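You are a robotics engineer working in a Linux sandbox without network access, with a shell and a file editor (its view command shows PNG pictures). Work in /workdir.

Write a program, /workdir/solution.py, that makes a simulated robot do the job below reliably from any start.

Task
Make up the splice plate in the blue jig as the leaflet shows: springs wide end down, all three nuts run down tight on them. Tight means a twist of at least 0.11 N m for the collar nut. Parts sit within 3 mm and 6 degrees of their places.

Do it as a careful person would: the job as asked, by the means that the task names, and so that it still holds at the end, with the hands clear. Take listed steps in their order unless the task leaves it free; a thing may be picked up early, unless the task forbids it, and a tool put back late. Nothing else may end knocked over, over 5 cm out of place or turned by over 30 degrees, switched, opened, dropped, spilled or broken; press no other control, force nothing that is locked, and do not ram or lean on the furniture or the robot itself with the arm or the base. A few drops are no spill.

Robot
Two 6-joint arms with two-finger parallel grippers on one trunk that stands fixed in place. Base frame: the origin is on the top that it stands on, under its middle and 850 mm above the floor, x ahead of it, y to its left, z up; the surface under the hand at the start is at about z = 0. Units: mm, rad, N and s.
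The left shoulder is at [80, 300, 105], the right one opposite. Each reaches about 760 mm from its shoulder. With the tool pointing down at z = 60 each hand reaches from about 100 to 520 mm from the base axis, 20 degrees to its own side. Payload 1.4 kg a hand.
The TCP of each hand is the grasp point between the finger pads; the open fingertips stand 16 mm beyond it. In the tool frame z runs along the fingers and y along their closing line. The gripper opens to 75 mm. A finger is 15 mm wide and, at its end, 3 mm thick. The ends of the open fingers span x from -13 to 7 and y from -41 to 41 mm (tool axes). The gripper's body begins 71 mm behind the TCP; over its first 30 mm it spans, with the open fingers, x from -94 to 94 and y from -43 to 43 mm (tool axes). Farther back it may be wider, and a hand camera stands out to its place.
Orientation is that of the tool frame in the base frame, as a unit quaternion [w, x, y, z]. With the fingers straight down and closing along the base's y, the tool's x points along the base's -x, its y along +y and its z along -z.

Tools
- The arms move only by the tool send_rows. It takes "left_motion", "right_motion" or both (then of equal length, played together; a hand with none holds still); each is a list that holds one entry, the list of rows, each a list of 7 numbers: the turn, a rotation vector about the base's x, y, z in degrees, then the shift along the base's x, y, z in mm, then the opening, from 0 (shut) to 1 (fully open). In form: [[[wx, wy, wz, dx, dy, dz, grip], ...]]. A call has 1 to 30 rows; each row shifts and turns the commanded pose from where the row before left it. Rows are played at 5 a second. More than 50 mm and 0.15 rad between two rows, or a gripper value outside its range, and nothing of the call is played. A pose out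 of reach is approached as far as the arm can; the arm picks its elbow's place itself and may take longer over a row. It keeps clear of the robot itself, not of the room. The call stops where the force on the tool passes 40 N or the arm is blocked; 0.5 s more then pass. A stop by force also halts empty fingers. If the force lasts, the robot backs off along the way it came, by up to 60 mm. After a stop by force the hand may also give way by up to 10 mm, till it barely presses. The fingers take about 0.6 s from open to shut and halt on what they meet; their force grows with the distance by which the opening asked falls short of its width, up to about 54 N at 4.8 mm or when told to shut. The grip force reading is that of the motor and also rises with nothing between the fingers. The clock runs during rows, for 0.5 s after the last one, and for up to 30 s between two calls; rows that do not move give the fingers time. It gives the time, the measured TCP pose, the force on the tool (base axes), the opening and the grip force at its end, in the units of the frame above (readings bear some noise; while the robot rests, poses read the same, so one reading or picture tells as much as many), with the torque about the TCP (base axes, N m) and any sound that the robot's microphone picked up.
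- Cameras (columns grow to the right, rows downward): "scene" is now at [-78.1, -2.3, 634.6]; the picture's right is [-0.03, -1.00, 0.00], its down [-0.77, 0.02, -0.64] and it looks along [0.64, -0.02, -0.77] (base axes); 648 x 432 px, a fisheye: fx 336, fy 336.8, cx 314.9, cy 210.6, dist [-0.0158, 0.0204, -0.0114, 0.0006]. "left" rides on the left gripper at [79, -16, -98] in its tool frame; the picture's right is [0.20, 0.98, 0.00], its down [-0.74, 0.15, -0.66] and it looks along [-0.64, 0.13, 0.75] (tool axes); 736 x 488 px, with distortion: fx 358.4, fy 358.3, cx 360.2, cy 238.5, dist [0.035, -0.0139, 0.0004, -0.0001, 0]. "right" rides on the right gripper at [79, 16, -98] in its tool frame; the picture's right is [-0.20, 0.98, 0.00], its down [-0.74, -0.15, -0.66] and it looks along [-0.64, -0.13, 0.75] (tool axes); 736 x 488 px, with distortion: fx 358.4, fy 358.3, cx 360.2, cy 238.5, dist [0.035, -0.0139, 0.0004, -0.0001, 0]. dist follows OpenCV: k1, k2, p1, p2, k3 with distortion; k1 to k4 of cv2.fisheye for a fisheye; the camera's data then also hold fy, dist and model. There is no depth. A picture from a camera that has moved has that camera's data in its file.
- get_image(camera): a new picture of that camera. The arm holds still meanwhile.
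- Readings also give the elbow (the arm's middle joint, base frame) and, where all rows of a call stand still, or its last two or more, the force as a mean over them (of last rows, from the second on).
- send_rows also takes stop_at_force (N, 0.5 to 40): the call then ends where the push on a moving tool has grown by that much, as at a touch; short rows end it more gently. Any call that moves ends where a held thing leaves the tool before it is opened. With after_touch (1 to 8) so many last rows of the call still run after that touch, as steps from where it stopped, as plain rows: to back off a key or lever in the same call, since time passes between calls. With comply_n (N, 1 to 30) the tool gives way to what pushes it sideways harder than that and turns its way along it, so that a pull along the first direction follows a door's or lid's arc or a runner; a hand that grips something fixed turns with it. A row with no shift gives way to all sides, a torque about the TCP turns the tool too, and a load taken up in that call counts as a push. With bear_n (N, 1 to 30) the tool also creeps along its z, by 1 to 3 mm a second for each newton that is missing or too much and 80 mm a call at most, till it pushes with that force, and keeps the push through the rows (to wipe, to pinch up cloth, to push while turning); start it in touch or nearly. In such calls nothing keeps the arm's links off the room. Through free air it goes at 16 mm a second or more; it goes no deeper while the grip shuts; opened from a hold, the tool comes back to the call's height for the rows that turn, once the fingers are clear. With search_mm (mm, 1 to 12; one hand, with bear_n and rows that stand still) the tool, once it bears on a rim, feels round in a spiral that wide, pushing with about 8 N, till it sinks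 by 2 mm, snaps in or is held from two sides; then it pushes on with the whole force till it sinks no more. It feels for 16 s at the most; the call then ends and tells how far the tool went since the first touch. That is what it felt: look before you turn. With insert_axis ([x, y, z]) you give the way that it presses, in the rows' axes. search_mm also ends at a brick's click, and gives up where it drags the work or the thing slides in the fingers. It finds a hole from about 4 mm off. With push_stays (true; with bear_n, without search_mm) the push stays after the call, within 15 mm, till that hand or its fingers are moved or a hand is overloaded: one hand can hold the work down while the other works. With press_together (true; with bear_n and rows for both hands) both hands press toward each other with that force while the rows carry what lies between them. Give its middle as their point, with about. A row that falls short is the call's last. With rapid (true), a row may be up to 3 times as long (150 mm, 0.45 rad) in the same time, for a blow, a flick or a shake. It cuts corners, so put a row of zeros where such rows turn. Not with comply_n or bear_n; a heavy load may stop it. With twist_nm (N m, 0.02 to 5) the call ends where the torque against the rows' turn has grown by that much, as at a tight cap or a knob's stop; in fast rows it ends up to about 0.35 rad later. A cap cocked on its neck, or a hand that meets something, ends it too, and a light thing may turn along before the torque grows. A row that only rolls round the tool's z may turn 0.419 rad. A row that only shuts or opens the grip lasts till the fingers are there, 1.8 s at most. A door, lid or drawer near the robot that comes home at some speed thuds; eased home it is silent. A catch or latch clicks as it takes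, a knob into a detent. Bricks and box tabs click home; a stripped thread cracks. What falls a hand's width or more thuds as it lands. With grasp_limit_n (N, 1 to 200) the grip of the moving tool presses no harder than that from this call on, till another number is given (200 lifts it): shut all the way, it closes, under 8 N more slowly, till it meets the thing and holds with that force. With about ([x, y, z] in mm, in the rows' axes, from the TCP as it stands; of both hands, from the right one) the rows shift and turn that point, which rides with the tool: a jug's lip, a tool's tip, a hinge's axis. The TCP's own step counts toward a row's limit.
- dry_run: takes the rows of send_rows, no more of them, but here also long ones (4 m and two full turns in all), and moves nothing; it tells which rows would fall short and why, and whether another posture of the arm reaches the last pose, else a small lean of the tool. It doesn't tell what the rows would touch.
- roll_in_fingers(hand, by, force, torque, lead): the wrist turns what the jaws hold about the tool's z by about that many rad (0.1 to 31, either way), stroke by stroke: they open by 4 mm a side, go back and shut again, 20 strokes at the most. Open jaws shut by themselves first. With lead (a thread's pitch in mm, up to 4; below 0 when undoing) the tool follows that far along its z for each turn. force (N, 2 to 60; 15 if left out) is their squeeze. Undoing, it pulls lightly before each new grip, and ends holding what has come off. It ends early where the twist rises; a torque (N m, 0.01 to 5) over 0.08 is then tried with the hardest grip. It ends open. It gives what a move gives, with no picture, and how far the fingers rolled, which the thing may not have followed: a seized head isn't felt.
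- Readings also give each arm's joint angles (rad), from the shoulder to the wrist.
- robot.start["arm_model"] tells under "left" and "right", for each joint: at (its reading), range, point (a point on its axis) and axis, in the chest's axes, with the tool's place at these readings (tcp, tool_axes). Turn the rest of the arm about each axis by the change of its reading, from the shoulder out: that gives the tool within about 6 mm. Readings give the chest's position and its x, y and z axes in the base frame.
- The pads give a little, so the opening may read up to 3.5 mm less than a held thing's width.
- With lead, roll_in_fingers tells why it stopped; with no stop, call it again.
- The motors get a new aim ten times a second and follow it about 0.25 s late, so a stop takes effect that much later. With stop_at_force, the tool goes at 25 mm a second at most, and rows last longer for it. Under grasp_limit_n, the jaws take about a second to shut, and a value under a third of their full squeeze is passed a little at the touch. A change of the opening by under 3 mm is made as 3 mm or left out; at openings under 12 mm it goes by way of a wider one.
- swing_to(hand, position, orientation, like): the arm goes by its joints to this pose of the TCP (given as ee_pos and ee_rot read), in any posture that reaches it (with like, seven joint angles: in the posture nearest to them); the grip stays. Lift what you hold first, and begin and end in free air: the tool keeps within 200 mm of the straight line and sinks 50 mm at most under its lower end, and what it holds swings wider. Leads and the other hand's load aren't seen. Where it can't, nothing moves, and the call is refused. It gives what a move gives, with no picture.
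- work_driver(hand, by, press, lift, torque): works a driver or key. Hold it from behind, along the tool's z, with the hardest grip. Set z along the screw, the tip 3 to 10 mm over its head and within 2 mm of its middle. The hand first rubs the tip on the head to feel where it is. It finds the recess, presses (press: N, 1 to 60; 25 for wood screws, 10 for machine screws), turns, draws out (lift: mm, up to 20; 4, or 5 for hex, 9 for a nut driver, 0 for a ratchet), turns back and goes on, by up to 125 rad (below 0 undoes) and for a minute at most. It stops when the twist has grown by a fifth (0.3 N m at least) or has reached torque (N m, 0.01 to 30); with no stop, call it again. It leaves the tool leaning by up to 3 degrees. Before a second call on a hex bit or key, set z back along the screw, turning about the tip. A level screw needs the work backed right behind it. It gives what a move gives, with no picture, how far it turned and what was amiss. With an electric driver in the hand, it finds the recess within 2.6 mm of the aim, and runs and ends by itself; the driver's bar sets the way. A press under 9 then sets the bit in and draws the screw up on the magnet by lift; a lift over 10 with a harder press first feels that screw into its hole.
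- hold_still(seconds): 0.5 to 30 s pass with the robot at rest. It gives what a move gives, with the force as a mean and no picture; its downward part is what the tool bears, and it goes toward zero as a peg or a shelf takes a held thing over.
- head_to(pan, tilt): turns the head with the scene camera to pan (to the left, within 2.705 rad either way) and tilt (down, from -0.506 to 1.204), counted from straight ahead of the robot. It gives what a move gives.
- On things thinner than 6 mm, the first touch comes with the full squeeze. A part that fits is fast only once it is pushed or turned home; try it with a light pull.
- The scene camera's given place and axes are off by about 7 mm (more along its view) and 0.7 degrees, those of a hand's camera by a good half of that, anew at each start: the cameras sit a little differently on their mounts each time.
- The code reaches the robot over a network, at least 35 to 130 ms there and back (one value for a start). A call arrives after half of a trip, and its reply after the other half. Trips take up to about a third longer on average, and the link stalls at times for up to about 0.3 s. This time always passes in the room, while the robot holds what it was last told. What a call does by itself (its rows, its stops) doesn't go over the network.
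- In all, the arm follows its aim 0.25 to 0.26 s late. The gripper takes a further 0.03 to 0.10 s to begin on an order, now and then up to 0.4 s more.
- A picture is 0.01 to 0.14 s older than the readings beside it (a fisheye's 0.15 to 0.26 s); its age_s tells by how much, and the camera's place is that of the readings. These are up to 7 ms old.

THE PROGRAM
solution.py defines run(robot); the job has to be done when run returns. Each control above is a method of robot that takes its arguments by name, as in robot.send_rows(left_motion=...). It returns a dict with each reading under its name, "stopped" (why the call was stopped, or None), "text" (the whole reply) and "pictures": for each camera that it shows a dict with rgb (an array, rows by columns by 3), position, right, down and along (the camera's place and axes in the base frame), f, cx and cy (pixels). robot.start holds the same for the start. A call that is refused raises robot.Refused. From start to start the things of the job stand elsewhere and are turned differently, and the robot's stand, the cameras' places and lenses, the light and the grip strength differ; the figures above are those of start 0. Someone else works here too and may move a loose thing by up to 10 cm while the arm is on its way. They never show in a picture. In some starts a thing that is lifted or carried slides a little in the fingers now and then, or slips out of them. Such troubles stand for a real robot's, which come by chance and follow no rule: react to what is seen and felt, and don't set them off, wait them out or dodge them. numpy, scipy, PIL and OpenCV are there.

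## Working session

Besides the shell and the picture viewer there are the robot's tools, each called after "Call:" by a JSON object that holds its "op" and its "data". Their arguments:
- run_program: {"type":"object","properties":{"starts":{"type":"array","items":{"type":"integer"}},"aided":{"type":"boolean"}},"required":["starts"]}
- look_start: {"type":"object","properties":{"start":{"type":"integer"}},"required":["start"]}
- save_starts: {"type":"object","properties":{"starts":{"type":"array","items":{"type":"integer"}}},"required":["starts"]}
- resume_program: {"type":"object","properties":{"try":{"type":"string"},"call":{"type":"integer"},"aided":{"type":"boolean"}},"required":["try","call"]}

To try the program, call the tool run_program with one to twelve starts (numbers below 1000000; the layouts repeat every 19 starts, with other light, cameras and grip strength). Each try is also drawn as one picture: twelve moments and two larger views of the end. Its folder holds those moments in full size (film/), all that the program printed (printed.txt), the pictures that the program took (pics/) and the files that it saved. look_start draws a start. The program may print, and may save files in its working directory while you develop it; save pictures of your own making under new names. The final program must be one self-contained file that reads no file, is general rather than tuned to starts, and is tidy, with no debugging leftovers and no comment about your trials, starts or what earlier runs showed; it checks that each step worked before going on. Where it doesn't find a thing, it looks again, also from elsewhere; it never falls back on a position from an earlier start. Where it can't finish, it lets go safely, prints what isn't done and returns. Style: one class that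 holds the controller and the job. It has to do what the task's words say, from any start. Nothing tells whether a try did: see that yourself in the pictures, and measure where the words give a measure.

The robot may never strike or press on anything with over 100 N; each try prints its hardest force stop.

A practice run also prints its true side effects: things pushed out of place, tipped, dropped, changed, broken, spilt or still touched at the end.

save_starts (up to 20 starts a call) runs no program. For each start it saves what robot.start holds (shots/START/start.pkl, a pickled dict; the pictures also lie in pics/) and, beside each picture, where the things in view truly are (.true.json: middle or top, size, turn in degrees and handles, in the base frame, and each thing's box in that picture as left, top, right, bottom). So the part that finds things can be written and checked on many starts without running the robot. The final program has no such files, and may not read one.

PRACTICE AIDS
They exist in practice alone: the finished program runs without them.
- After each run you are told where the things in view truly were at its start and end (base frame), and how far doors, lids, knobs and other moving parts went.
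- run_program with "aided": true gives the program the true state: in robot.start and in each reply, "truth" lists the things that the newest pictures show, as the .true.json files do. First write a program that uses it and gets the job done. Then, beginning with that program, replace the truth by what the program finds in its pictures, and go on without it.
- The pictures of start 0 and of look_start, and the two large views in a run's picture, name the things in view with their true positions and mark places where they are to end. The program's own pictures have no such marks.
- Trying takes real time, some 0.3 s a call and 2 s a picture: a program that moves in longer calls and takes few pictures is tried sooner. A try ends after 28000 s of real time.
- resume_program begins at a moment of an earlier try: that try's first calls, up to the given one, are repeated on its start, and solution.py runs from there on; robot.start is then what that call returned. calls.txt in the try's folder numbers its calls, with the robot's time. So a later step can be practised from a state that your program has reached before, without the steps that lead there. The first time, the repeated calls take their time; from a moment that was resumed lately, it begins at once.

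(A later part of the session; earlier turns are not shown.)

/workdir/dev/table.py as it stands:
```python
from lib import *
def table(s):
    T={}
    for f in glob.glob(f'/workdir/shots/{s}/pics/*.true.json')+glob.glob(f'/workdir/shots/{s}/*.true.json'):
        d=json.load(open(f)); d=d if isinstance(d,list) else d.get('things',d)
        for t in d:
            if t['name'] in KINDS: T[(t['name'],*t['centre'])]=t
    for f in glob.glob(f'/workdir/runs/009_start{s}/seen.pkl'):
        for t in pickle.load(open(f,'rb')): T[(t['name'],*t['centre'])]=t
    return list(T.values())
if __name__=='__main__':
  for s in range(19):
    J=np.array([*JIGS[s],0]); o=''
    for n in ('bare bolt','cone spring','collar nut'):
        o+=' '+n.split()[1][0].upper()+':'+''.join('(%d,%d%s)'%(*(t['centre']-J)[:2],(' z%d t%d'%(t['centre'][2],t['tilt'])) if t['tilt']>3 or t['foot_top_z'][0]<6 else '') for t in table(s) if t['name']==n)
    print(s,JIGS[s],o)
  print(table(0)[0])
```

```bash
cd /workdir && cat src/70*.py dev/devjob.py dev/build.sh dev/e7.py
```

```text
    # ----------------------------------------------------------------------------------- measuring

    @staticmethod
    def refit(view, thing):
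        """A loose thing fitted anew, near to where and how it was last seen."""
        kind, upright = thing.kind, lean_of(thing.pose) < 8
        if kind is PLATE or not upright:
            poses = [nudged(thing.pose, np.r_[0, 0, 0, 0, 0, yaw]) for yaw in (-4, 0, 4)]
        else:
            poses = [pose_of(thing.pose[:3, 3], rotation) for rotation in kind.attitudes[0]]
        tilt = 0.7 if upright else 4
        return best_fit(view, kind, poses, shift_grid(13, 1), (3, 3, 2, tilt, tilt, 15))

    def locate(self, view, thing, doubt=False):
        """Measures a loose thing in a close picture; in doubt, also how it may lie otherwise."""
        best = self.refit(view, thing)
        if thing.kind is not PLATE and (doubt or best.match < SURE) and best.match < 0.75:
            other = recognise(view, middle(thing.kind, thing.pose), [thing.kind], self.ground, 16)
            best = other if other.match > best.match + 0.02 else best
        if best.match < FAINT:
            self.loose, self.lost_at = without(self.loose, thing), thing.pose[:3, 3]
            self.scan(view)
            raise RuntimeError(f'the {thing.kind.name} is no longer where it was seen')
        thing.pose, thing.match = best.pose, best.match

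    def check_load(self, view):
        """Measures how the held part lies in the fingers, in which it may have slid."""
        arm, tool = view.arm, view.tool
        kind, pose = arm.held.kind, tool @ arm.held.pose
        bare = SimpleNamespace(**{**vars(view), 'clear': np.ones_like(view.clear)})
        others = self.screen(arm, tool, arm.held)

        def screen(points):
            return np.minimum(finger_solid(apply(inverse(tool), points), view.opening) - 0.8, others(points))

        across = tool[:3, 1]
        slide = unit(-EZ + across[2] * across)
        axes = np.array([np.cross(across, slide), across, slide]).T
        sigmas = (2, 0.5, 1.5, 0.7, 2.5, 4 if kind in (BOLT, SPRING) else 0.7)
        best = refined(bare, kind, pose, sigmas, screen, axes)
        if best.match < 0.5:
            starts = [nudged(pose, np.r_[depth * slide, pitch * across]) @ pose_of(rotation=turn(EZ, yaw))
                      for depth in np.arange(-6, 26 if kind is BOLT else 10, 3.0)
                      for pitch in ((-14, 0, 14) if kind is not PLATE else (-4, 0, 4))
                      for yaw in ((-30, -15, 0, 15, 30) if kind is BOLT else (0,))]
            other = best_fit(bare, kind, starts, shift_grid(7, 0.7, (axes[:, 0],)), sigmas, screen, axes)
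            best = other if other.match > best.match + 0.04 else best
        arm.held.match = best.match
        if best.match > 0.25:
            arm.held.pose = inverse(tool) @ best.pose

    def stack(self, place):
        """The parts that are set in at a place, from the bolt up."""
        return [thing for thing in self.fitted if thing.place == place or thing.kind is PLATE]

    def check_bolt(self, view, place):
        """Measures where the bolt at a place stands, by what shows of it above the other parts."""
        bolt, *above = self.stack(place)
        top = max([FRAME_TOP] + [thing.kind.seat + thing.kind.height for thing in above])
        others = self.screen(view.arm, view.tool, bolt)
        upright = pose_of((*bolt.pose[:2, 3], POCKET_FLOOR), turn(EZ, 90))
        fit = refined(view, BOLT, upright, (1.2, 1.2, 0.3, 0.3, 0.3, 2),
                      lambda points: np.minimum(others(points), points[..., 2] - top - 1))
        if fit.match > 0.3:
            bolt.pose = fit.pose

    def check_seat(self, view, kind, place):
        """The part of this kind that a picture shows at its seat, or about there."""
        rotations = SPRING.attitudes[0] if kind is SPRING else [turn(EZ, 90)]
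        poses = [pose_of((0, place, kind.seat + 0.5), rotation) for rotation in rotations]
        sigmas = (2, 2, 2 if kind is PLATE else 0.7, 1.5, 1.5, 15 if kind is SPRING else 2)
        return best_fit(view, kind, poses, shift_grid(5, 0.7), sigmas, self.screen(view.arm, view.tool))

    # ------------------------------------------------------------------------------------ handling

    def approach(self, thing, place):
        """Brings a hand over a loose thing and measures it; returns the move that is planned for it."""
        for visit in range(4):
            move = self.plan(thing, place)
            if move:
                arm, above = move.grip.arm, backed(thing.pose @ move.grip.pose, APPROACH)
                step = step_between(self.tool(arm), self.eased(arm, above))
                arm.grip = min(1.0, move.grip.opening / FULL_OPENING)
                if visit and np.linalg.norm(step[:3]) < 20 and np.linalg.norm(step[3:]) < 12:
                    return move
                self.travel(arm, above)
                view = self.look(arm)
            else:
                view = visit < 2 and self.inspect_point(middle(thing.kind, thing.pose), 210, 50 * visit)
            if not view:
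                break
            self.locate(view, thing, doubt=visit == 0)
        raise RuntimeError(f'the {thing.kind.name} cannot be gripped where it lies')

    def take(self, thing, grip):
        """Picks up a loose thing that the hand is over."""
        arm, kind, before = grip.arm, thing.kind, thing.pose
        self.glide(arm, backed(before @ grip.pose, kind.height - grip.hold.level + grip.hold.bite + 6), 8, rest=1)
        self.locate(self.look(arm), thing)
        goal = pose_of(middle(kind, thing.pose) - middle(kind, before)) @ before @ grip.pose
        flat = grip.hold.bite < 3
        if self.advance(arm, backed(goal, -3.5 * flat), goal[:3, 2], free=4 + 3.5 * flat) > 8:
            raise RuntimeError(f'the fingers met something on their way to the {kind.name}')
        held = inverse(self.tool(arm)) @ thing.pose
        held[1, 3] -= apply(held, EZ * grip.hold.level)[1]
        self.set_opening(arm, 0, grasp_limit_n=kind.squeeze)
        if abs(self.opening(arm) - grip.hold.width) > 3.5:
            raise RuntimeError(f'the fingers closed badly on the {kind.name}')
        arm.held = SimpleNamespace(kind=kind, pose=held, width=self.opening(arm), home=thing.pose, failures=thing.failures)
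        self.loose = without(self.loose, thing)
        self.glide(arm, shifted(self.tool(arm), EZ * 30), 6)

    def withdraw(self, arm, wider=14.0):
        """Opens the fingers and draws the hand back along them."""
        self.set_opening(arm, self.opening(arm) + wider)
        self.glide(arm, backed(self.tool(arm), 25), 6)
        self.glide(arm, self.eased(arm, backed(self.tool(arm), APPROACH - 25)), 10, rest=1)

    def let_go(self, arm):
        """Leaves the held thing where it is, among the loose ones, and returns it."""
        thing, arm.held = arm.held, None
        thing.pose, thing.match = self.tool(arm) @ thing.pose, 1.0
        self.loose.append(thing)
        self.withdraw(arm)
        return thing

    def lay_down(self, arm, goals):
        """Sets the held part down at the best of these poses."""
        self.check_load(self.look(arm))
        goal = self.best_goal(arm, arm.held, arm.held.pose, goals, self.opening(arm) + 12)[1]
        goal = arm.held.home if goal is None else goal
        self.travel(arm, shifted(goal, EZ * 40) @ inverse(arm.held.pose))
        self.check_load(self.look(arm))
        self.glide(arm, shifted(goal, EZ * 14) @ inverse(arm.held.pose), 8)
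        self.advance(arm, shifted(goal, EZ * -12) @ inverse(arm.held.pose))
        self.let_go(arm)

    def set_in(self, arm, place):
        """Brings the held part down to its seat."""
        kind = arm.held.kind
        seat = self.best_goal(arm, arm.held, arm.held.pose, self.seats(kind, place), self.opening(arm) + 12)[1]
        if seat is None:
            raise RuntimeError(f'the {kind.name} lies awkwardly in the fingers')

        def over(height, aside=(0, 0), on_bolt=True):
            point = apply(self.stack(place)[0].pose, EZ * BOLT.height)[:2] if on_bolt and kind not in (BOLT, PLATE) else (0, place)
            return pose_of((*np.add(point, aside), height), seat[:3, :3]) @ inverse(arm.held.pose)

        def height():
            return (self.tool(arm) @ arm.held.pose)[2, 3]

        self.travel(arm, over(kind.mouth + 32))
        view = self.look(arm)
        self.check_load(view)
        if kind not in (BOLT, PLATE):
            self.check_bolt(view, place)
        for aside in ((0, 0), (0, 0), (1.5, 0), (-1.5, 0), (0, 1.5), (0, -1.5)):
            self.advance(arm, over(kind.mouth + 7, aside), free=3)
            self.check_load(self.look(arm))
            self.advance(arm, over(kind.mouth - 6, aside), gate=7.5, press=kind is NUT)
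            if kind.seat < height() < kind.mouth - 4:
                self.advance(arm, over(kind.sink, on_bolt=False), gate=99 if kind in (BOLT, PLATE) else None, free=10)
            if height() < kind.seat + (7 if kind is WASHER else 4.5):
                if kind is not NUT:
                    self.settle(arm, over(height() + 0.4, on_bolt=False), 0.6, 4)
                return
            self.glide(arm, over(kind.mouth + 16), 6)
        raise RuntimeError(f'the {kind.name} does not go down to its seat')

    # ---------------------------------------------------------------------------- running nuts down

    def stroke_limits(self, arm, place):
        """The highest and the lowest yaw of the tool between which the arm can turn a nut at a place."""
        spot = np.array([0, place, BOLT_TOP + 15])
        yaws = bearing(spot - self.base_of(arm)) + np.arange(-140, 141, 2)
        runs = [list(run) for free, run in groupby(yaws, lambda yaw: self.strain(arm, pose_of(spot, pointing(yaw))) < np.inf) if free]
        longest = max(runs, key=len)
        return longest[-1] - 2, longest[0] + 2

    def check_nut(self, view, nut, place):
        """Measures a nut on its bolt."""
        poses = [pose_of((0, place, nut.pose[2, 3] + rise), rotation) for rotation in NUT.attitudes[0] for rise in (-1.5, 1.5)]
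        fit = best_fit(view, NUT, poses, shift_grid(2.5, 0.7), (1, 1, 2, 0.7, 0.7, 15))
        if fit.match < FAINT:
            raise RuntimeError('the nut is no longer on its bolt')
        nut.pose = fit.pose

    def regrip(self, arm, nut, place, yaw, highest, squeeze):
        """Opens the fingers, goes back from a yaw as far as the arm can, and grips the nut's flats; returns that yaw."""
        def over(heading):
            return pose_of(apply(nut.pose, EZ * NUT.holds[0].level) + EZ * (FINGER_TIP - NUT.holds[0].bite), pointing(heading))

        def on_flats(heading):
            return heading - wrapped(heading - bearing(nut.pose[:3, 0]), 60)

        self.set_opening(arm, 36)
        start = min(highest, on_flats(highest - 18))
        self.roll(arm, over(yaw), start - yaw, 16)
        self.check_nut(self.look(arm), nut, place)
        start = min(highest, on_flats(start))
        self.settle(arm, over(start), 1.0, 3)
        self.set_opening(arm, 0, grasp_limit_n=squeeze)
        return start

    def run_down(self, arm, place):
        """Screws the held nut down, stroke by stroke, until it resists a slow turn twice running."""
        highest, lowest_yaw = self.stroke_limits(arm, place)
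        nut, arm.held, stalls = arm.held, None, 0
        nut.pose = self.tool(arm) @ nut.pose
        yaw = highest + wrapped(bearing(-self.tool(arm)[:3, 0]) - highest + 150) - 150
        for stroke in range(22):
            start = self.tool(arm)
            degrees = max(lowest_yaw - yaw, -60 if stalls else -360)
            ran = self.roll(arm, start, degrees, 4 if stalls else 16, -degrees / 360 * THREAD_LEAD + (1.5 if 0 < stroke < 4 else 0),
                            twist_nm=TIGHT)
            turned = degrees + wrapped(bearing(-self.tool(arm)[:3, 0]) - bearing(-start[:3, 0]) - degrees - 150) + 150
            nut.pose = nudged(nut.pose, np.r_[0, 0, turned / 360 * THREAD_LEAD, 0, 0, turned])
            stalls = 0 if ran else stalls + 1
            if stalls >= 2 and nut.pose[2, 3] < NUT_DOWN + 4:
                self.withdraw(arm)
                return nut
            yaw = self.regrip(arm, nut, place, yaw + turned, highest, 40 if stalls else 15)
        raise RuntimeError('the nut does not run down')

    # ------------------------------------------------------------------------------------- the job

    def recover(self):
        """After trouble, puts back what a hand still holds and draws the hands up."""
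        for arm in self.arms:
            if arm.held:
                self.glide(arm, self.lifted(arm, self.tool(arm)), 8)
                self.lay_down(arm, [])
            elif not arm.parked and self.tool(arm)[2, 3] < TRAVEL_HEIGHT + 10:
                self.withdraw(arm, 12 * (arm.grip == 0))

    def attempt(self, kind, place):
        """Moves one part of a kind toward its place; tells whether it now sits there."""
        if self.lost_at is not None or not any(thing.kind is kind for thing in self.loose):
            self.search(FAINT)
        thing = min((thing for thing in self.loose if thing.kind is kind), default=None,
                    key=lambda thing: (thing.failures, thing.match < FAIR, -thing.pose[1, 3]))
        if thing is None:
            raise RuntimeError(f'no {kind.name} was found')
        thing.failures += 1
        move = self.approach(thing, place)
        arm = move.grip.arm
        self.take(thing, move.grip)
        if not move.direct:
            arm.held.failures -= 2
            self.lay_down(arm, move.goals)
            return False
        self.set_in(arm, place)
        if kind is NUT:
            self.lost_at = np.array([0, place, 0])
            thing, self.lost_at = self.run_down(arm, place), None
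        else:
            thing = self.let_go(arm)
            seen = self.check_seat(self.look(arm), kind, place)
            if seen.match > 0.25:
                thing.pose = seen.pose
            self.loose = without(self.loose, thing)
        thing.place = place
        self.fitted.append(thing)
        return True

    def fit(self, kind, place):
        """Gets one part to its place, in spite of troubles on the way."""
        trouble = None
        for _ in range(12):
            try:
                if trouble:
                    self.recover()
                trouble = None
                if self.attempt(kind, place):
                    return
            except (RuntimeError, self.robot.Refused) as error:
                trouble = error
                print(f'Trouble: {error}.')
        raise RuntimeError(f'the {kind.name} could not be fitted')

    def work(self):
        self.find_jig()
        for arm in self.arms:
            self.calibrate(arm)
        self.search(FAIR, swings=[0])
        for kind in STEPS:
            for place in POCKETS if kind.count > 1 else [0.0]:
                self.fit(kind, place)
        for arm in self.arms:
            self.park(arm)


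# ======================================================================= development harness only
import pickle, time, traceback, os, sys
np.set_printoptions(linewidth=200, suppress=True, precision=2)
KINDS = {'bare bolt': BOLT, 'splice plate': PLATE, 'dished washer': WASHER, 'cone spring': SPRING, 'collar nut': NUT}
TNAME = {k.name: n for n, k in KINDS.items()}
JIGS={0:(280,100),1:(280,100),2:(280,0),3:(280,100),4:(230,50),5:(280,500),6:(230,150),7:(280,50),8:(230,100),9:(280,150),10:(280,100),11:(280,150),12:(230,100),13:(230,0),14:(230,200),15:(230,50),16:(280,150),17:(280,100),18:(280,200)}
START = int(os.getcwd().split('start')[-1].split('_')[0]); J = np.array([*JIGS[START % 19], 0.])
class Logged:
    def __init__(s, robot):
        s._r = robot; s.start = robot.start; s.Refused = robot.Refused; s.log = []; s.views = []
        s.tr = robot.start.get('truth'); s.n = 0
    def __getattr__(s, name):
        f = getattr(s._r, name)
        def call(**k):
            try: o = f(**k)
            except s.Refused as e:
                say('   REFUSED', s.n, name, str(e)[:300])
                if name != 'send_rows': raise
                o = f(**k, rapid=True)
            s.n += 1
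            e = {a: b for a, b in o.items() if a != 'pictures'}
            if o.get('truth'): s.tr = o['truth']
            s.log.append((name, s.n, k, e, 0))
            if 'reach' in o['text'] or 'at its end' in o['text']: say('   SHORT', s.n, [l for l in o['text'].split('\n') if 'reach' in l or 'its end' in l][0][:150])
            if o.get('stopped'): say('   STOP', s.n, name, o['stopped'])
            return o
        return call
    def save(s): pickle.dump(s.log, open('log.pkl', 'wb')); pickle.dump(s.views, open('views.pkl', 'wb'))
LOGF = open('dev.txt', 'w')
def say(*a): print(*a, file=LOGF, flush=True)
def brief(job, arm, tag=''):
    r = job.reading; t = job.tool(arm)
    say(f"{job.robot.n:4d} t={r['time_s']:.0f} {tag:14s}", arm.side[0], t[:3, 3].round(1), (-t[:2, 2] * 57.3).round(1), 'yaw %.0f' % bearing(-t[:3, 0]), 'F', r[arm.side + '_wrist_force'], 'w', r[arm.side + '_width'], r[arm.side + '_gripper_force'])
class Pk(pickle.Pickler):
    def persistent_id(s, o): return o.name if any(o is k for k in KINDS.values()) else None
class Un(pickle.Unpickler):
    def persistent_load(s, n): return KINDS[TNAME[n]]
def checkpoint(job, tag):
    job.reading = job.robot.hold_still(seconds=0.5)
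    Pk(open(f'ck_{tag}.pkl', 'wb')).dump({k: v for k, v in job.__dict__.items() if k != 'robot'}); say('CHECKPOINT', tag, job.robot.n); job.robot.save()
def restore(R, path):
    job = Dev.__new__(Dev); job.__dict__.update(Un(open(path, 'rb')).load()); job.robot = R; job.reading = R.start; return job
def note(job): say('    ', [l for l in job.reading['text'].split('\n') if not l.startswith(('left_', 'right_', 'time_s', 'chest', 'head', 'truth'))])
def vs(job, kind, pose):
    c = middle(kind, pose); T = [t for t in job.robot.tr or [] if t['name'] == TNAME[kind.name]]
    o = f"{kind.name} {c.round(1)} lean {lean_of(pose):.1f} yaw {bearing(pose[:3, 0]):.0f}"
    if T:
        t = min(T, key=lambda t: np.linalg.norm(t['centre'] - J - c)); o += f" | true {t['centre'] - J} tilt {t['tilt']} yaw {t['yaw']}"
    return o
def truths(job, near=None):
    return [(t['name'].split()[1], (t['centre'] - J).astype(int).tolist(), t['tilt'], int(t['yaw'])) for t in job.robot.tr or [] if t['name'] in KINDS and (near is None or np.abs(t['centre'] - J - [0, near, 0])[:2].max() < 30)]
class Dev(SpliceJob):
    def stamp(self): return f"{self.robot.n:4d} t{self.reading['time_s']:.0f}"
    def look(self, arm):
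        t1 = self.tool(arm); v = super().look(arm); R = self.robot
        R.views.append(dict(n=R.n, side=arm.side, pose=v.pose, tool=v.tool, opening=v.opening, anchored=v.anchored, truth=R.tr, mount=arm.mount,
                            held=arm.held and (arm.held.kind.name, arm.held.pose), fitted=[(t.kind.name, t.pose) for t in self.fitted],
                            loose=[(t.kind.name, t.pose) for t in self.loose], tag=sys._getframe(1).f_code.co_name, jump=step_between(t1, v.tool)))
        v.n = R.n; v.jump = step_between(t1, v.tool)
        return v
    def calibrate(self, arm): super().calibrate(arm); say(self.stamp(), 'calibrated', arm.side, arm.calibrated)
    def note(self, thing):
        super().note(thing)
        if any(t is thing for t in self.loose): say(self.stamp(), ' note %.2f' % thing.match, vs(self, thing.kind, thing.pose))
    def search(self, *a, **k):
        say(self.stamp(), 'search', self.lost_at, [k.name for k in self.missing(a[0])]); super().search(*a, **k); say(self.stamp(), 'searched; missing', [k.name for k in self.missing(a[0])])
    def locate(self, view, thing, *a, **k):
        super().locate(view, thing, *a, **k); say(self.stamp(), ' locate %.2f' % thing.match, vs(self, thing.kind, thing.pose))
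    def check_load(self, view, *a, **k):
        h = view.arm.held; b = h.pose; super().check_load(view, *a, **k)
        say(self.stamp(), ' load %.2f' % h.match, 'd', step_between(b, h.pose).round(0), vs(self, h.kind, view.tool @ h.pose), 'jump', view.jump[:3].round(1))
    def check_bolt(self, view, place):
        b = self.stack(place)[0]; p = b.pose; super().check_bolt(view, place); say(self.stamp(), ' bolt', p is not b.pose, vs(self, BOLT, b.pose))
    def check_seat(self, view, kind, place):
        o = super().check_seat(view, kind, place); say(self.stamp(), ' seat %.2f' % o.match, o.kind and vs(self, kind, o.pose)); return o
    def check_nut(self, view, nut, place):
        b = nut.pose; super().check_nut(view, nut, place); say(self.stamp(), ' nut dz %.1f dyaw %.0f' % (nut.pose[2, 3] - b[2, 3], wrapped(bearing(nut.pose[:3, 0]) - bearing(b[:3, 0]), 60)), vs(self, NUT, nut.pose))
    def roll(self, arm, start, degrees, *a, **k):
        o = super().roll(arm, start, degrees, *a, **k); r = self.reading
        if degrees < 0: say(self.stamp(), ' roll %.0f' % degrees, o, 'tool', self.tool(arm)[:3, 3].round(1), 'w', r[arm.side + '_width'], 'F', r[arm.side + '_wrist_force'], 'Tz', r[arm.side + '_wrist_torque'][2])
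        return o
    def advance(self, arm, goal, *a, **k):
        n = self.robot.n; o = super().advance(arm, goal, *a, **k); say(self.stamp(), f' adv {self.robot.n - n} short {o:.1f} miss', step_between(goal, self.tool(arm))[:3].round(1), 'F', self.reading[arm.side + '_wrist_force']); return o
    def plan(self, thing, place):
        m = super().plan(thing, place); g = m and m.grip
        say(self.stamp(), ' plan', thing.kind.name, place, g and (g.arm.side, 'lean', g.lean, 'lvl', g.hold.level, 'bite', g.hold.bite, 'open', g.opening, 'direct' if m.direct else 'relay')); return m
    def take(self, thing, grip):
        try: super().take(thing, grip)
        finally: say(self.stamp(), ' width', self.opening(grip.arm))
    def let_go(self, arm):
        o = super().let_go(arm); say(self.stamp(), ' let go', vs(self, o.kind, o.pose)); return o
    def attempt(self, kind, place):
        say(self.stamp(), 'ATTEMPT', kind.name, place, 'cpu %.0f' % time.process_time())
        try: return super().attempt(kind, place)
        except Exception as e: say(self.stamp(), 'TROUBLE', repr(e), [f.name for f in traceback.extract_tb(e.__traceback__)][1:]); raise
    def recover(self):
        try: return super().recover()
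        except Exception as e: say(self.stamp(), 'TROUBLE in recover', repr(e)); raise
    def fit(self, kind, place):
        if any(t.kind is kind and t.place == place for t in self.fitted): return
        checkpoint(self, f'{kind.name}{place:.0f}'); super().fit(kind, place); say(self.stamp(), 'FITTED', kind.name, place, truths(self, place))
def run(robot):
    R = Logged(robot); job = restore(R, RESUME) if RESUME else Dev(R)
    try: main(R, job)
    except Exception as e: say(traceback.format_exc()); print('EXC', repr(e))
    say('END', job.stamp(), 'cpu %.0f' % time.process_time(), truths(job)); R.save()
RESUME = None
#!/bin/bash
# build.sh [experiment file]: concatenates src (+ experiment) into solution.py
cd /workdir
cat src/*.py > /tmp/sol.py
if [ -n "$1" ]; then cat dev/devjob.py "$1" >> /tmp/sol.py; fi
python -c "import ast;ast.parse(open('/tmp/sol.py').read())" && cp /tmp/sol.py solution.py && wc -l solution.py
def main(R, job):
    job.work(); R.get_image(camera='scene')
```

View /workdir/start0/pics/000_scene.png

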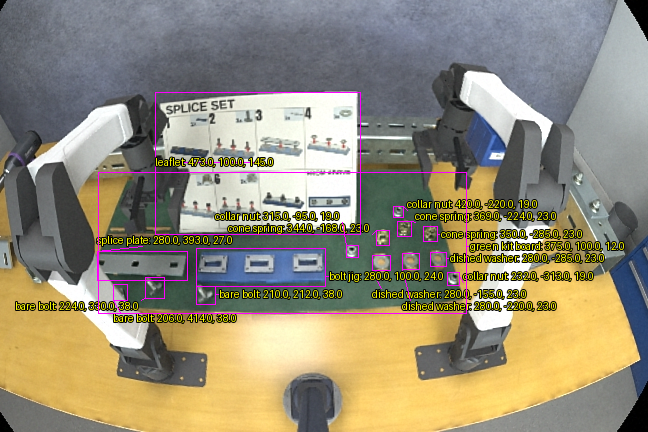

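```bash
cd /workdir && python dev/table.py; cat dev/lib.py dev/ck.py dev/plantest.py dev/show.py dev/surv.py; ls runs
```

```text
0 (280, 100)  B:(-56,230)(-74,314)(-70,112) S:(64,-268)(89,-324)(70,-385) N:(35,-195)(140,-320)(-48,-413)
1 (280, 100)  B:(188,452 z6 t90)(177,260)(71,-40) S:(-99,-219)(191,-275)(115,-439 z17 t27) N:(23,-200)(210,-352)(193,-441 z7 t0)
2 (280, 0)  B:(189,313)(225,266)(-58,162) S:(-90,-5)(70,-320)(108,-435 z18 t35) N:(-68,-121)(140,-320)
3 (280, 100)  B:(181,308)(122,443 z26 t0) S:(62,-247)(70,-320)(205,-338) N:(40,-165)(125,-333)(140,-385)
4 (230, 50)  B:(104,443 z26 t0)(222,270)(186,362) S:(70,-255)(70,-320)(146,-412) N:(-80,-135)(140,-320)(202,-396)
5 (280, 500)  B:(161,327)(-56,201)(-57,337) S:(64,-267)(70,-320)(80,-414) N:(-45,-204)(140,-320)(-64,-438 z7 t0)
6 (230, 150)  B:(164,319)(140,242) S:(70,-255)(70,-320)(177,-449 z11 t0) N:(-78,-139)(58,-363)(238,-364)
7 (280, 50)  B:(155,242)(-85,335)(-80,262) S:(57,-193)(65,-305)(92,-423) N:(-71,-82)(115,-324)(152,-422)
8 (230, 100)  B:(195,400)(156,286)(163,346) S:(70,-255)(171,-318)(199,-390) N:(117,-269)(118,-333)(138,-435 z13 t36)
9 (280, 150)  B:(-73,211)(166,407)(-67,26) S:(70,-255)(77,-342)(90,-392) N:(-94,-219)(140,-320)(231,-406)
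10 (280, 100)  B:(60,304)(194,305)(-68,317) S:(199,-253)(82,-335)(54,-401) N:(219,-307)(52,-218)(138,-438 z7 t0)
11 (280, 150)  B:(-69,221)(164,478 z6 t90)(192,285) S:(70,-255)(70,-320)(73,-404) N:(68,-201)(150,-319)(123,-460 z7 t180)
12 (230, 100)  B:(132,365)(172,267)(60,372) S:(55,-278)(217,-328)(71,-414) N:(140,-255)(205,-407)(123,-400)
13 (230, 0)  B:(162,466 z6 t90)(212,279) S:(70,-255)(70,-320)(70,-385) N:(117,-243)(177,-320)(154,-411)
14 (230, 200)  B:(219,289)(-84,282)(-72,118) S:(70,-255)(70,-320)(70,-385) N:(-30,-174)(140,-320)(219,-424)
15 (230, 50)  B:(-64,168)(193,360)(211,274) S:(70,-255)(61,-347)(209,-384) N:(-51,-166)(161,-369)
16 (280, 150)  B:(165,251)(-58,298)(170,349) S:(93,-249)(70,-320)(100,-439 z17 t28) N:(67,-36)(60,-372)(213,-434 z13 t40)
17 (280, 100)  B:(-99,234)(173,412) S:(-66,-196)(69,-338)(70,-385) N:(62,-193)(172,-318)(114,-414)
18 (280, 200)  B:(144,235)(66,-41)(-88,198) S:(83,-252)(73,-311)(74,-438 z17 t29) N:(34,-173)(127,-331)(219,-460 z7 t180)
{'name': 'splice plate', 'centre': [280.0, 393.0, 27.0], 'size': [250.0, 48.0, 6.0], 'yaw': -90.0, 'tilt': 0, 'foot_top_z': [24.0, 30.0], 'box': [311, -6, 744, 165]}
import glob,pickle,json,sys,os
sys.path.insert(0,'/workdir/dev')
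from mont import mont
_src=''.join(open(_f).read() for _f in sorted(glob.glob('/workdir/src/*.py'))); open('/tmp/_src.py','w').write(_src); exec(compile(_src,'/tmp/_src.py','exec'))
def qm(q): return Rotation.from_quat([q[1],q[2],q[3],q[0]]).as_matrix()
def loadpic(f):
    d=json.load(open(f+'.json')); d['rgb']=cv2.imread(f+'.png')[...,::-1]; return d
def frames(run):
    L=pickle.load(open(run+'/log.pkl','rb')); fs=sorted(glob.glob(run+'/pics/*.png'),key=lambda f:int(os.path.basename(f).split('_')[0])); fs=[f[:-4] for f in fs if '/000_' not in f]
    j=0;out=[];last=None
    for n,t,k,e,dt in L:
        if n=='get_image': out.append((fs[j],k['camera'],last,t)); j+=1
        elif 'left_ee_pos' in e: last=e
    return out
def overlay(view,edges,k=3,box=None,color=(0,0,255),pad=15,size=None):
    im=np.clip(np.exp(view.log)-25,0,255); im=(255*(im/255)**.75).astype(np.uint8)[...,::-1]
    uv=project(view,edges[:,:3]) if len(edges) else np.zeros((0,2))
    if box is None:
        c=(uv.min(0)+uv.max(0))/2; r=(uv.max(0)-uv.min(0)).max()/2+pad; box=[*(c-r),*(c+r)]
    if size: k=size/(box[2]-box[0])
    M=np.array([[k,0,-box[0]*k],[0,k,-box[1]*k]],float)
    o=cv2.warpAffine(np.ascontiguousarray(im),M,(int(round((box[2]-box[0])*k)),int(round((box[3]-box[1])*k))),flags=cv2.INTER_CUBIC)
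    for p in uv:
        if abs(p).max()<2000: cv2.circle(o,tuple(((p-box[:2])*k*16).astype(int)),14,color,-1,cv2.LINE_AA,4)
    return o
np.set_printoptions(linewidth=200,suppress=True,precision=2)
KINDS={'bare bolt':BOLT,'splice plate':PLATE,'dished washer':WASHER,'cone spring':SPRING,'collar nut':NUT}
BYNAME={k.name:k for k in KINDS.values()}
def recs(run):
    V=pickle.load(open(run+'/views.pkl','rb')); fs=sorted([f[:-4] for f in glob.glob(run+'/pics/*.png') if '/000_' not in f],key=lambda f:int(os.path.basename(f).split('_')[0]))
    L=[i for n,i,k,e,dt in pickle.load(open(run+'/log.pkl','rb')) if n=='get_image']; m=dict(zip(L,fs[len(fs)-len(L):]))
    for v in V: v['file']=m[v['n']]
    return V
def loadview(r):
    v=make_view(loadpic(r['file']),r['mount']); SpliceJob.mask_gripper(v,r['opening']); v.pose=r['pose']; v.tool=r['tool']; v.opening=r['opening']; v.rec=r; v.anchored=r['anchored']; return v
JIGS={0:(280,100),1:(280,100),2:(280,0),3:(280,100),4:(230,50),5:(280,500),6:(230,150),7:(280,50),8:(230,100),9:(280,150),10:(280,100),11:(280,150),12:(230,100),13:(230,0),14:(230,200),15:(230,50),16:(280,150),17:(280,100),18:(280,200)}
def jig_of(run): return np.array([*JIGS[int(run.rstrip('/').split('start')[-1])%19],0.])
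from lib import *
class Un(pickle.Unpickler):
    def persistent_load(s,n): return BYNAME[n]
def load(run,tag):
    job=SpliceJob.__new__(SpliceJob); job.__dict__.update(Un(open(f'/workdir/runs/{run}/ck_{tag}.pkl','rb')).load()); return job
from lib import *
from table import table
import time
def things_of(s):
    J=np.array([*JIGS[s],0]); out=[]
    for t in table(s):
        k=KINDS[t['name']]; c=np.array(t['centre'])-J
        Rm=turn(EZ,t['yaw'])
        if t['tilt']>3: Rm=(turn(EX,t['tilt'])@Rm) if t['tilt']<60 else Rm@turn(EX,t['tilt'])
        out.append(SimpleNamespace(kind=k,pose=pose_of(c-Rm[:,2]*k.height/2,Rm),match=1,failures=0))
    return out
def mkjob(s):
    st=pickle.load(open(f'/workdir/shots/{s}/start.pkl','rb'))
    job=SpliceJob(SimpleNamespace(start=st)); job.stand=pose_of(-np.array([*JIGS[s],0.]))
    for a in job.arms: a.calibrated=not(s==5 and a.side=='right')
    job.loose=things_of(s); return job
if __name__=='__main__':
  for s in map(int,sys.argv[1:]):
    job=mkjob(s); o=''; t0=time.time()
    for kind in (BOLT,PLATE,WASHER,SPRING,NUT):
        T=sorted([t for t in job.loose if t.kind is kind],key=lambda t:-t.pose[1,3]); o+=' | '+kind.name[0].upper()
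        for t,place in zip(T,[0] if kind is PLATE else POCKETS):
            o+=' '
            for i in range(5):
                m=job.plan(t,place)
                if m is None: o+='NONE(%d,%d)'%tuple(t.pose[:2,3]); break
                g=m.grip; o+='%s%d'%(g.arm.side[0],g.lean)
                if m.direct:
                    job.loose=without(job.loose,t); t.pose=pose_of((0,place,kind.seat),turn(EZ,90)); job.fitted.append(t); o+=('[%d %d]'%job.stroke_limits(g.arm,place) if kind is NUT else ''); break
                c,goal=job.best_goal(g.arm,t,inverse(g.pose),m.goals,g.hold.width+11); o+='>(%d,%d t%d)'%(*goal[:2,3],lean_of(goal)+.5)
                if lean_of(goal)<60: goal=pose_of((*goal[:2,3],12),turn(EZ,17))
                t.pose=goal
    print(s,o,'%.0fs'%(time.time()-t0),flush=True)
# show.py run n n ... : pictures of calls n with what the program believed (fixtures cyan, things red)
from lib import *
import argparse
a=argparse.ArgumentParser(); a.add_argument('run'); a.add_argument('n',nargs='+',type=int); a.add_argument('-z',action='store_true'); a.add_argument('-s',type=float,default=.66); a.add_argument('-c',type=int,default=3); a.add_argument('-p',action='store_true'); a=a.parse_args()
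V={r['n']:r for r in recs('/workdir/runs/'+a.run)}; ims=[]
for n in a.n:
    r=V[n]; v=loadview(r)
    E=[board_edges(),jig_edges()]+[part_edges(v,BYNAME[k],p) for k,p in r['fitted']+r.get('loose',[])]
    if r['held']: E.append(part_edges(v,BYNAME[r['held'][0]],r['tool']@r['held'][1]))
    E=np.vstack(E)[:0 if a.p else None]
    if a.z:
        c=project(v,apply(r['tool'],[0,0,30])); im=overlay(v,E,box=[c[0]-120,c[1]-140,c[0]+120,c[1]+100],size=int(736*a.s))
    else: im=overlay(v,E,k=a.s,box=[0,0,736,488])
    cv2.putText(im,str(n),(3,13),0,.45,(0,255,255),1); ims.append(im)
mont(ims,cols=min(a.c,len(ims)))
from plantest import *
from multiprocessing import Pool
def work(run):
    s=int(run.split('start')[-1]); job=mkjob(s); J=jig_of(run); T=table(s); job.loose=[]; t0=time.process_time(); o=[run]
    for r in recs(run):
        if r['tag']=='survey' and job.missing(FAIR): job.scan(loadview(r))
    o.append('cpu %.0f missing %s'%(time.process_time()-t0,[k.name for k in job.missing(FAIR)]))
    for th in sorted(job.loose,key=lambda t:t.kind.name):
        c=middle(th.kind,th.pose); t=min(T,key=lambda t:np.linalg.norm(t['centre']-J-c)); e=c-(t['centre']-J)
        ok=KINDS[t['name']] is th.kind and np.linalg.norm(e)<8 and abs(lean_of(th.pose)-t['tilt'])<10
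        if not ok or th.match<.6 or t['tilt']>3: o.append(f"  {'ok ' if ok else 'BAD'} {th.kind.name} {th.match:.2f} {c.round()} lean {lean_of(th.pose):.0f} | {t['name']} {t['tilt']} e {e.round()}")
    return '\n'.join(o)
cv2.setNumThreads(1)
print('\n'.join(Pool(2).map(work,[r for r in sorted(glob.glob('/workdir/runs/009_*')) if os.path.exists(r+'/views.pkl')],1)))
002_start11
003_start0
004_start0
004_start19
004_start7
004_start8
005_start0
006_start0
007_start0
007_start7
008_start0
008_start7
009_start1
009_start11
009_start13
009_start18
009_start5
009_start8
010_start0
010_start14
011_start0
011_start12
011_start14
011_start9
012_start14
012_start16
012_start9
013_start19
013_start20
013_start24
013_start27
013_start30
013_start32
013_start35
013_start37
```

```bash
cd /workdir && for r in 013_start19; do echo == $r; cut -c1-170 runs/$r/dev.txt | head -120; done
```

```text
== 013_start19
  14 t25 calibrated left True
  22 t42 calibrated right True
  22 t42 search None ['bolt', 'plate', 'washer', 'spring', 'nut']
  25 t49  note 0.78 plate [ -0.7 293.   29.1] lean 0.4 yaw 90 | true [  0. 293.  27.] tilt 0 yaw -90.0
  25 t49  note 0.36 bolt [-73.4 316.7  38. ] lean 0.3 yaw 29 | true [-74. 314.  38.] tilt 0 yaw -150.0
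  25 t49  note 0.52 bolt [-54.6 231.2  38. ] lean 0.6 yaw 134 | true [-56. 230.  38.] tilt 0 yaw 135.0
  25 t49  note 0.60 bolt [-68.7 111.9  38.1] lean 0.2 yaw 118 | true [-70. 112.  38.] tilt 0 yaw 118.0
  27 t58  note 0.61 bolt [-74.2 315.2  38. ] lean 0.2 yaw 30 | true [-74. 314.  38.] tilt 0 yaw -150.0
  35 t77  note 0.69 nut [  35.9 -196.6   18.5] lean 0.0 yaw 34 | true [  35. -195.   19.] tilt 0 yaw 154.0
  38 t86  note 0.75 nut [ -48.2 -413.4   18.5] lean 0.1 yaw 55 | true [ -48. -413.   19.] tilt 0 yaw 175.0
  38 t86  note 0.84 washer [   0.6 -320.    22.5] lean 0.0 yaw 0 | true [   0. -320.   23.] tilt 0 yaw -90.0
  38 t86  note 0.69 spring [  65.2 -267.8   22.8] lean 0.1 yaw -95 | true [  64. -268.   23.] tilt 0 yaw -151.0
  38 t86  note 0.82 washer [   0.8 -254.6   22.5] lean 0.0 yaw 0 | true [   0. -255.   23.] tilt 0 yaw -90.0
  38 t86  note 0.68 spring [  69.8 -385.5   22.8] lean 0.0 yaw -88 | true [  70. -385.   23.] tilt 0 yaw -90.0
  38 t86  note 0.79 washer [   0.3 -385.6   22.5] lean 0.0 yaw 0 | true [   0. -385.   23.] tilt 0 yaw -90.0
  40 t90  note 0.72 nut [ 141.  -320.2   18.3] lean 0.0 yaw 29 | true [ 140. -320.   19.] tilt 0 yaw -90.0
  40 t90  note 0.78 spring [  89.9 -324.4   22.7] lean 0.1 yaw 175 | true [  89. -324.   23.] tilt 0 yaw 128.0
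  40 t90 searched; missing []
CHECKPOINT bolt100 41
  41 t92 ATTEMPT bolt 100.0 cpu 21
  41 t92  plan bolt 100.0 ('left', 'lean', 0, 'lvl', 24, 'bite', 8, 'open', 30.5, 'direct')
  44 t97  locate 0.52 bolt [-73.6 315.6  37.6] lean 0.4 yaw 29 | true [-74. 314.  38.] tilt 0 yaw -150.0
  44 t97  plan bolt 100.0 ('left', 'lean', 0, 'lvl', 24, 'bite', 8, 'open', 30.5, 'direct')
  46 t99  locate 0.50 bolt [-73.7 314.8  37.7] lean 0.2 yaw 29 | true [-74. 314.  38.] tilt 0 yaw -150.0
  53 t105  adv 7 short 0.4 miss [-0.  -0.4  0.4] F [-0.5, -0.2, 1.5]
  55 t109  width 10.6
  57 t114  load 0.46 d [ 1.  0. -1.  0.  0. -0.] bolt [ -3.3 101.6  97.9] lean 0.3 yaw -89 | true [ -4. 100.  97.] tilt 0 yaw 92.0 jump [-0.2  1.2  0.2]
  63 t119  adv 6 short -0.2 miss [ 0.4 -0.2 -0.2] F [0.5, -0.3, 0.5]
  64 t119  load 0.48 d [ 0. -0. -0.  0.  0. -1.] bolt [ 0.5 98.1 68.5] lean 0.1 yaw -89 | true [ 0. 99. 68.] tilt 1 yaw 91.0 jump [ 0.2 -1.7 -0.3]
  71 t125  adv 7 short 0.2 miss [ 0.  -0.6  0.2] F [0.7, 0.5, 0.9]
  75 t128  adv 4 short 2.7 miss [-0.2  0.6  2.9] F [0.8, -3.1, 8.8]
  80 t134  let go bolt [ -0.1 100.1  51.9] lean 0.2 yaw -90 | true [  0. 100.  52.] tilt 0 yaw 89.0
  81 t134  seat 0.63 bolt [  0.2 100.1  52.5] lean 0.4 yaw 90 | true [  0. 100.  52.] tilt 0 yaw 89.0
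  81 t134 FITTED bolt 100.0 [('bolt', [0, 100, 52], 0, 89)]
CHECKPOINT bolt0 82
  82 t136 ATTEMPT bolt 0.0 cpu 23
  82 t136  plan bolt 0.0 ('left', 'lean', 0, 'lvl', 24, 'bite', 8, 'open', 30.5, 'direct')
  84 t139  locate 0.66 bolt [-55.6 231.2  39.1] lean 0.2 yaw 134 | true [-56. 230.  38.] tilt 0 yaw 135.0
  84 t139  plan bolt 0.0 ('left', 'lean', 0, 'lvl', 24, 'bite', 8, 'open', 30.5, 'direct')
  86 t141  locate 0.63 bolt [-55.7 231.2  39.6] lean 0.1 yaw 135 | true [-56. 230.  38.] tilt 0 yaw 135.0
  93 t146  adv 7 short 0.4 miss [ 0.9 -0.4  0.4] F [1.2, 1.1, 1.8]
  95 t149  width 10.6
  97 t153  load 0.54 d [-1. -0. -0.  0.  1. -1.] bolt [-4.2  1.4 95.2] lean 1.4 yaw 90 | true [-4.  2. 95.] tilt 1 yaw 89.0 jump [ 0.4  0.1 -0.4]
 103 t158  adv 6 short -0.6 miss [ 0.4 -0.  -0.6] F [-1.7, 1.0, -0.1]
 104 t158  load 0.57 d [ 0.  0.  0. -0.  1.  1.] bolt [ 0.5 -0.4 68. ] lean 1.0 yaw 89 | true [ 0.  1. 68.] tilt 1 yaw 89.0 jump [ 0.2 -0.3 -0.3]
 110 t163  adv 6 short 0.2 miss [-0.4 -0.6  0.2] F [0.7, -1.6, 0.3]
 114 t166  adv 4 short 2.4 miss [-0.2 -0.2  2.7] F [0.5, -1.3, 5.7]
 120 t173  let go bolt [ 0.1 -0.2 51.9] lean 0.2 yaw 90 | true [ 0.  0. 52.] tilt 0 yaw 90.0
 121 t173  seat 0.61 bolt [ 0.4  0.2 52.6] lean 0.5 yaw 90 | true [ 0.  0. 52.] tilt 0 yaw 90.0
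 121 t173 FITTED bolt 0.0 [('bolt', [0, 0, 52], 0, 90)]
CHECKPOINT bolt-100 122
 122 t174 ATTEMPT bolt -100.0 cpu 25
 122 t174  plan bolt -100.0 ('left', 'lean', 0, 'lvl', 24, 'bite', 8, 'open', 30.5, 'direct')
 124 t177  locate 0.64 bolt [-69.8 111.7  38.1] lean 0.1 yaw 119 | true [-70. 112.  38.] tilt 0 yaw 118.0
 124 t177  plan bolt -100.0 ('left', 'lean', 0, 'lvl', 24, 'bite', 8, 'open', 30.5, 'direct')
 126 t179  locate 0.70 bolt [-69.8 111.7  38.4] lean 0.2 yaw 120 | true [-70. 112.  38.] tilt 0 yaw 118.0
 134 t185  adv 8 short 0.2 miss [ 0.5 -0.4  0.2] F [0.6, -0.8, 1.2]
 136 t188  width 10.6
 138 t191  load 0.58 d [-1.  0. -1.  0. -0. -0.] bolt [   0.4 -100.5   95.2] lean 0.2 yaw 90 | true [   0. -100.   95.] tilt 0 yaw 88.0 jump [ 2.  -0.1 -1.1]
 144 t196  adv 6 short -0.4 miss [ 0.1 -0.3 -0.4] F [2.1, -5.0, 0.8]
 145 t196  load 0.62 d [ 0. -0. -0.  0.  0. -0.] bolt [  0.3 -99.4  68.3] lean 0.7 yaw 90 | true [  0. -99.  68.] tilt 0 yaw 87.0 jump [ 0.1  0.7 -0.4]
 151 t201  adv 6 short -0.3 miss [-0.4 -0.4 -0.3] F [1.4, -2.2, 3.0]
 156 t205  adv 5 short 2.0 miss [0.6 0.2 2.5] F [-2.1, 2.6, 3.1]
 162 t213  let go bolt [   0.4 -100.1   51.7] lean 0.0 yaw 90 | true [   0. -100.   52.] tilt 0 yaw 88.0
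 163 t213  seat 0.54 bolt [  0.4 -99.9  52.6] lean 0.4 yaw 89 | true [   0. -100.   52.] tilt 0 yaw 88.0
 163 t213 FITTED bolt -100.0 [('bolt', [0, -100, 52], 0, 88)]
CHECKPOINT plate0 164
 164 t214 ATTEMPT plate 0.0 cpu 27
 164 t214  plan plate 0.0 ('left', 'lean', 0, 'lvl', 3, 'bite', 6, 'open', 67, 'direct')
 167 t222  locate 0.82 plate [  0.3 292.6  29.9] lean 0.7 yaw 90 | true [  0. 293.  27.] tilt 0 yaw -90.0
 167 t222  plan plate 0.0 ('left', 'lean', 0, 'lvl', 3, 'bite', 6, 'open', 67, 'direct')
 169 t224  locate 0.77 plate [  0.6 291.8  29.9] lean 0.9 yaw 90 | true [  0. 293.  27.] tilt 0 yaw -90.0
 173 t228  adv 4 short 0.3 miss [-0.3 -0.5  0.3] F [0.8, 0.8, 0.7]
 175 t231  width 47.7
 178 t240  load 0.74 d [-0. -0.  0. -0. -0.  0.] plate [ -1.8  -4.9 115. ] lean 0.2 yaw -90 | true [ -2.  -7. 111.] tilt 1 yaw 90.0 jump [ 0.3 -0.3  0.5]
 183 t244  adv 5 short 0.1 miss [0.6 0.6 0.1] F [-0.6, 1.3, -6.9]
 184 t244  load 0.72 d [-0. -0. -0.  0. -0. -0.] plate [ 0.5  0.6 88. ] lean 0.2 yaw -90 | true [ 0. -2. 84.] tilt 1 yaw 90.0 jump [-0.1  0.  -0.2]
 190 t249  adv 6 short 0.3 miss [-0.9 -0.6  0.3] F [0.0, 0.3, -2.5]
 198 t255  adv 8 short 5.1 miss [0.3 0.3 5.3] F [-1.6, 0.7, 2.3]
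 201 t260  let go plate [ 0.3  0.4 43.3] lean 0.3 yaw -90 | true [ 0. -1. 40.] tilt 0 yaw 90.0
 202 t260  seat 0.76 plate [ 0.4 -0.2 43.3] lean 0.3 yaw 90 | true [ 0. -1. 40.] tilt 0 yaw 90.0
 202 t260 FITTED plate 0.0 [('plate', [0, -1, 40], 0, 90), ('bolt', [0, 1, 52], 0, 90)]
CHECKPOINT washer100 203
 203 t261 ATTEMPT washer 100.0 cpu 28
 203 t261  plan washer 100.0 ('left', 'lean', -10, 'lvl', 1.5, 'bite', 4, 'open', 55, 'direct')
 205 t266  locate 0.87 washer [  -0.9 -255.2   22. ] lean 0.1 yaw 0 | true [   0. -255.   23.] tilt 0 yaw -90.0
 205 t266  plan washer 100.0 ('left', 'lean', -10, 'lvl', 1.5, 'bite', 4, 'open', 55, 'direct')
 207 t268  locate 0.77 washer [  -1.7 -256.5   21. ] lean 0.1 yaw 0 | true [   0. -255.   23.] tilt 0 yaw -90.0
 210 t271  adv 3 short 0.3 miss [-0.9 -0.2  0.1] F [0.9, -4.5, 0.9]
 212 t276  width 35.1
 215 t283  load 0.70 d [-1.  0. -0. -0.  2. -0.] washer [  6.9 100.6 112.9] lean 1.5 yaw 149 | true [  6. 101. 112.] tilt 1 yaw 59.0 jump [ 1.4 -0.9  1.2]
 215 t283  bolt False bolt [  0.2 100.1  52.5] lean 0.4 yaw 90 | true [  0. 100.  52.] tilt 0 yaw 89.0
 220 t287  adv 5 short 0.6 miss [ 0.3 -0.7  0.6] F [2.7, -0.7, 1.1]
 221 t287  load 0.65 d [-0.  0.  0.  0.  1.  0.] washer [  0.2 100.2  86.5] lean 0.2 yaw 150 | true [  0. 100.  86.] tilt 3 yaw 60.0 jump [-0.3  0.9 -0.1]
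 228 t293  adv 7 short -0.4 miss [-0.8 -0.6 -0.4] F [1.5, -0.4, 1.9]
 235 t299  adv 7 short 5.2 miss [0.4 0.5 5.4] F [0.3, -0.9, 6.5]
 239 t304  let go washer [-0.1 99.5 49. ] lean 0.1 yaw 150 | true [-2. 98. 45.] tilt 0 yaw 60.0
 240 t304  seat 0.00 washer [-0.8 98.  45. ] lean 0.0 yaw 90 | true [-2. 98. 45.] tilt 0 yaw 60.0
 240 t304 FITTED washer 100.0 [('washer', [-2, 98, 45], 0, 60), ('bolt', [0, 100, 52], 0, 90)]
CHECKPOINT washer0 241
 241 t306 ATTEMPT washer 0.0 cpu 29
 241 t306  plan washer 0.0 ('right', 'lean', -5, 'lvl', 1.5, 'bite', 4, 'open', 55, 'direct')
 244 t314  locate 0.78 washer [   0.3 -320.7   21.3] lean 0.1 yaw -0 | true [   0. -320.   23.] tilt 0 yaw -90.0
 244 t314  plan washer 0.0 ('right', 'lean', -5, 'lvl', 1.5, 'bite', 4, 'open', 55, 'direct')
 246 t316  locate 0.68 washer [   0.8 -320.8   21.8] lean 0.0 yaw -0 | true [   0. -320.   23.] tilt 0 yaw -90.0
 251 t320  adv 5 short -0.4 miss [ 0.6  0.1 -0.5] F [-0.6, 0.7, 1.8]
 253 t324  width 35.1
 255 t328  load 0.51 d [-1.  0. -0.  0. -0.  0.] washer [ -0.   -6.4 115. ] lean 8.5 yaw -74 | true [ -1.  -6. 113.] tilt 8 yaw -165.0 jump [ 1.5 -1.1  0.8]
 255 t328  bolt True bolt [ 0.7  0.6 52. ] lean 0.0 yaw 90 | true [ 0.  1. 52.] tilt 0 yaw 90.0
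 261 t333  adv 6 short -1.2 miss [-0.6 -1.  -1.2] F [-3.5, -6.0, -0.7]
 262 t333  load 0.52 d [ 0. -0. -0.  0.  0.  0.] washer [ 1.  -0.4 86.1] lean 0.5 yaw -75 | true [ 0.  0. 85.] tilt 1 yaw -165.0 jump [ 1.1 -0.1  0.5]
 266 t337  adv 4 short 0.3 miss [0.  0.1 0.3] F [4.5, 4.4, 1.1]
 274 t344  adv 8 short 6.5 miss [ 0.4 -0.1  7.5] F [-2.8, -2.5, -1.5]
 277 t348  let go washer [ 0.4  0.  51. ] lean 0.3 yaw -75 | true [-2.  2. 44.] tilt 0 yaw -165.0
 278 t348  seat 0.65 washer [-1.7  0.3 45. ] lean 0.3 yaw 90 | true [-2.  2. 44.] tilt 0 yaw -165.0
 278 t348 FITTED washer 0.0 [('plate', [0, -2, 40], 0, 90), ('bolt', [0, 1, 52], 0, 90), ('washer', [-2, 2, 44], 0, -165)]
CHECKPOINT washer-100 279
 279 t349 ATTEMPT washer -100.0 cpu 31
 279 t349  plan washer -100.0 ('right', 'lean', 0, 'lvl', 1.5, 'bite', 4, 'open', 55, 'direct')
 281 t354  locate 0.79 washer [   2.9 -386.    21.6] lean 0.1 yaw 0 | true [   0. -385.   23.] tilt 0 yaw -90.0
```

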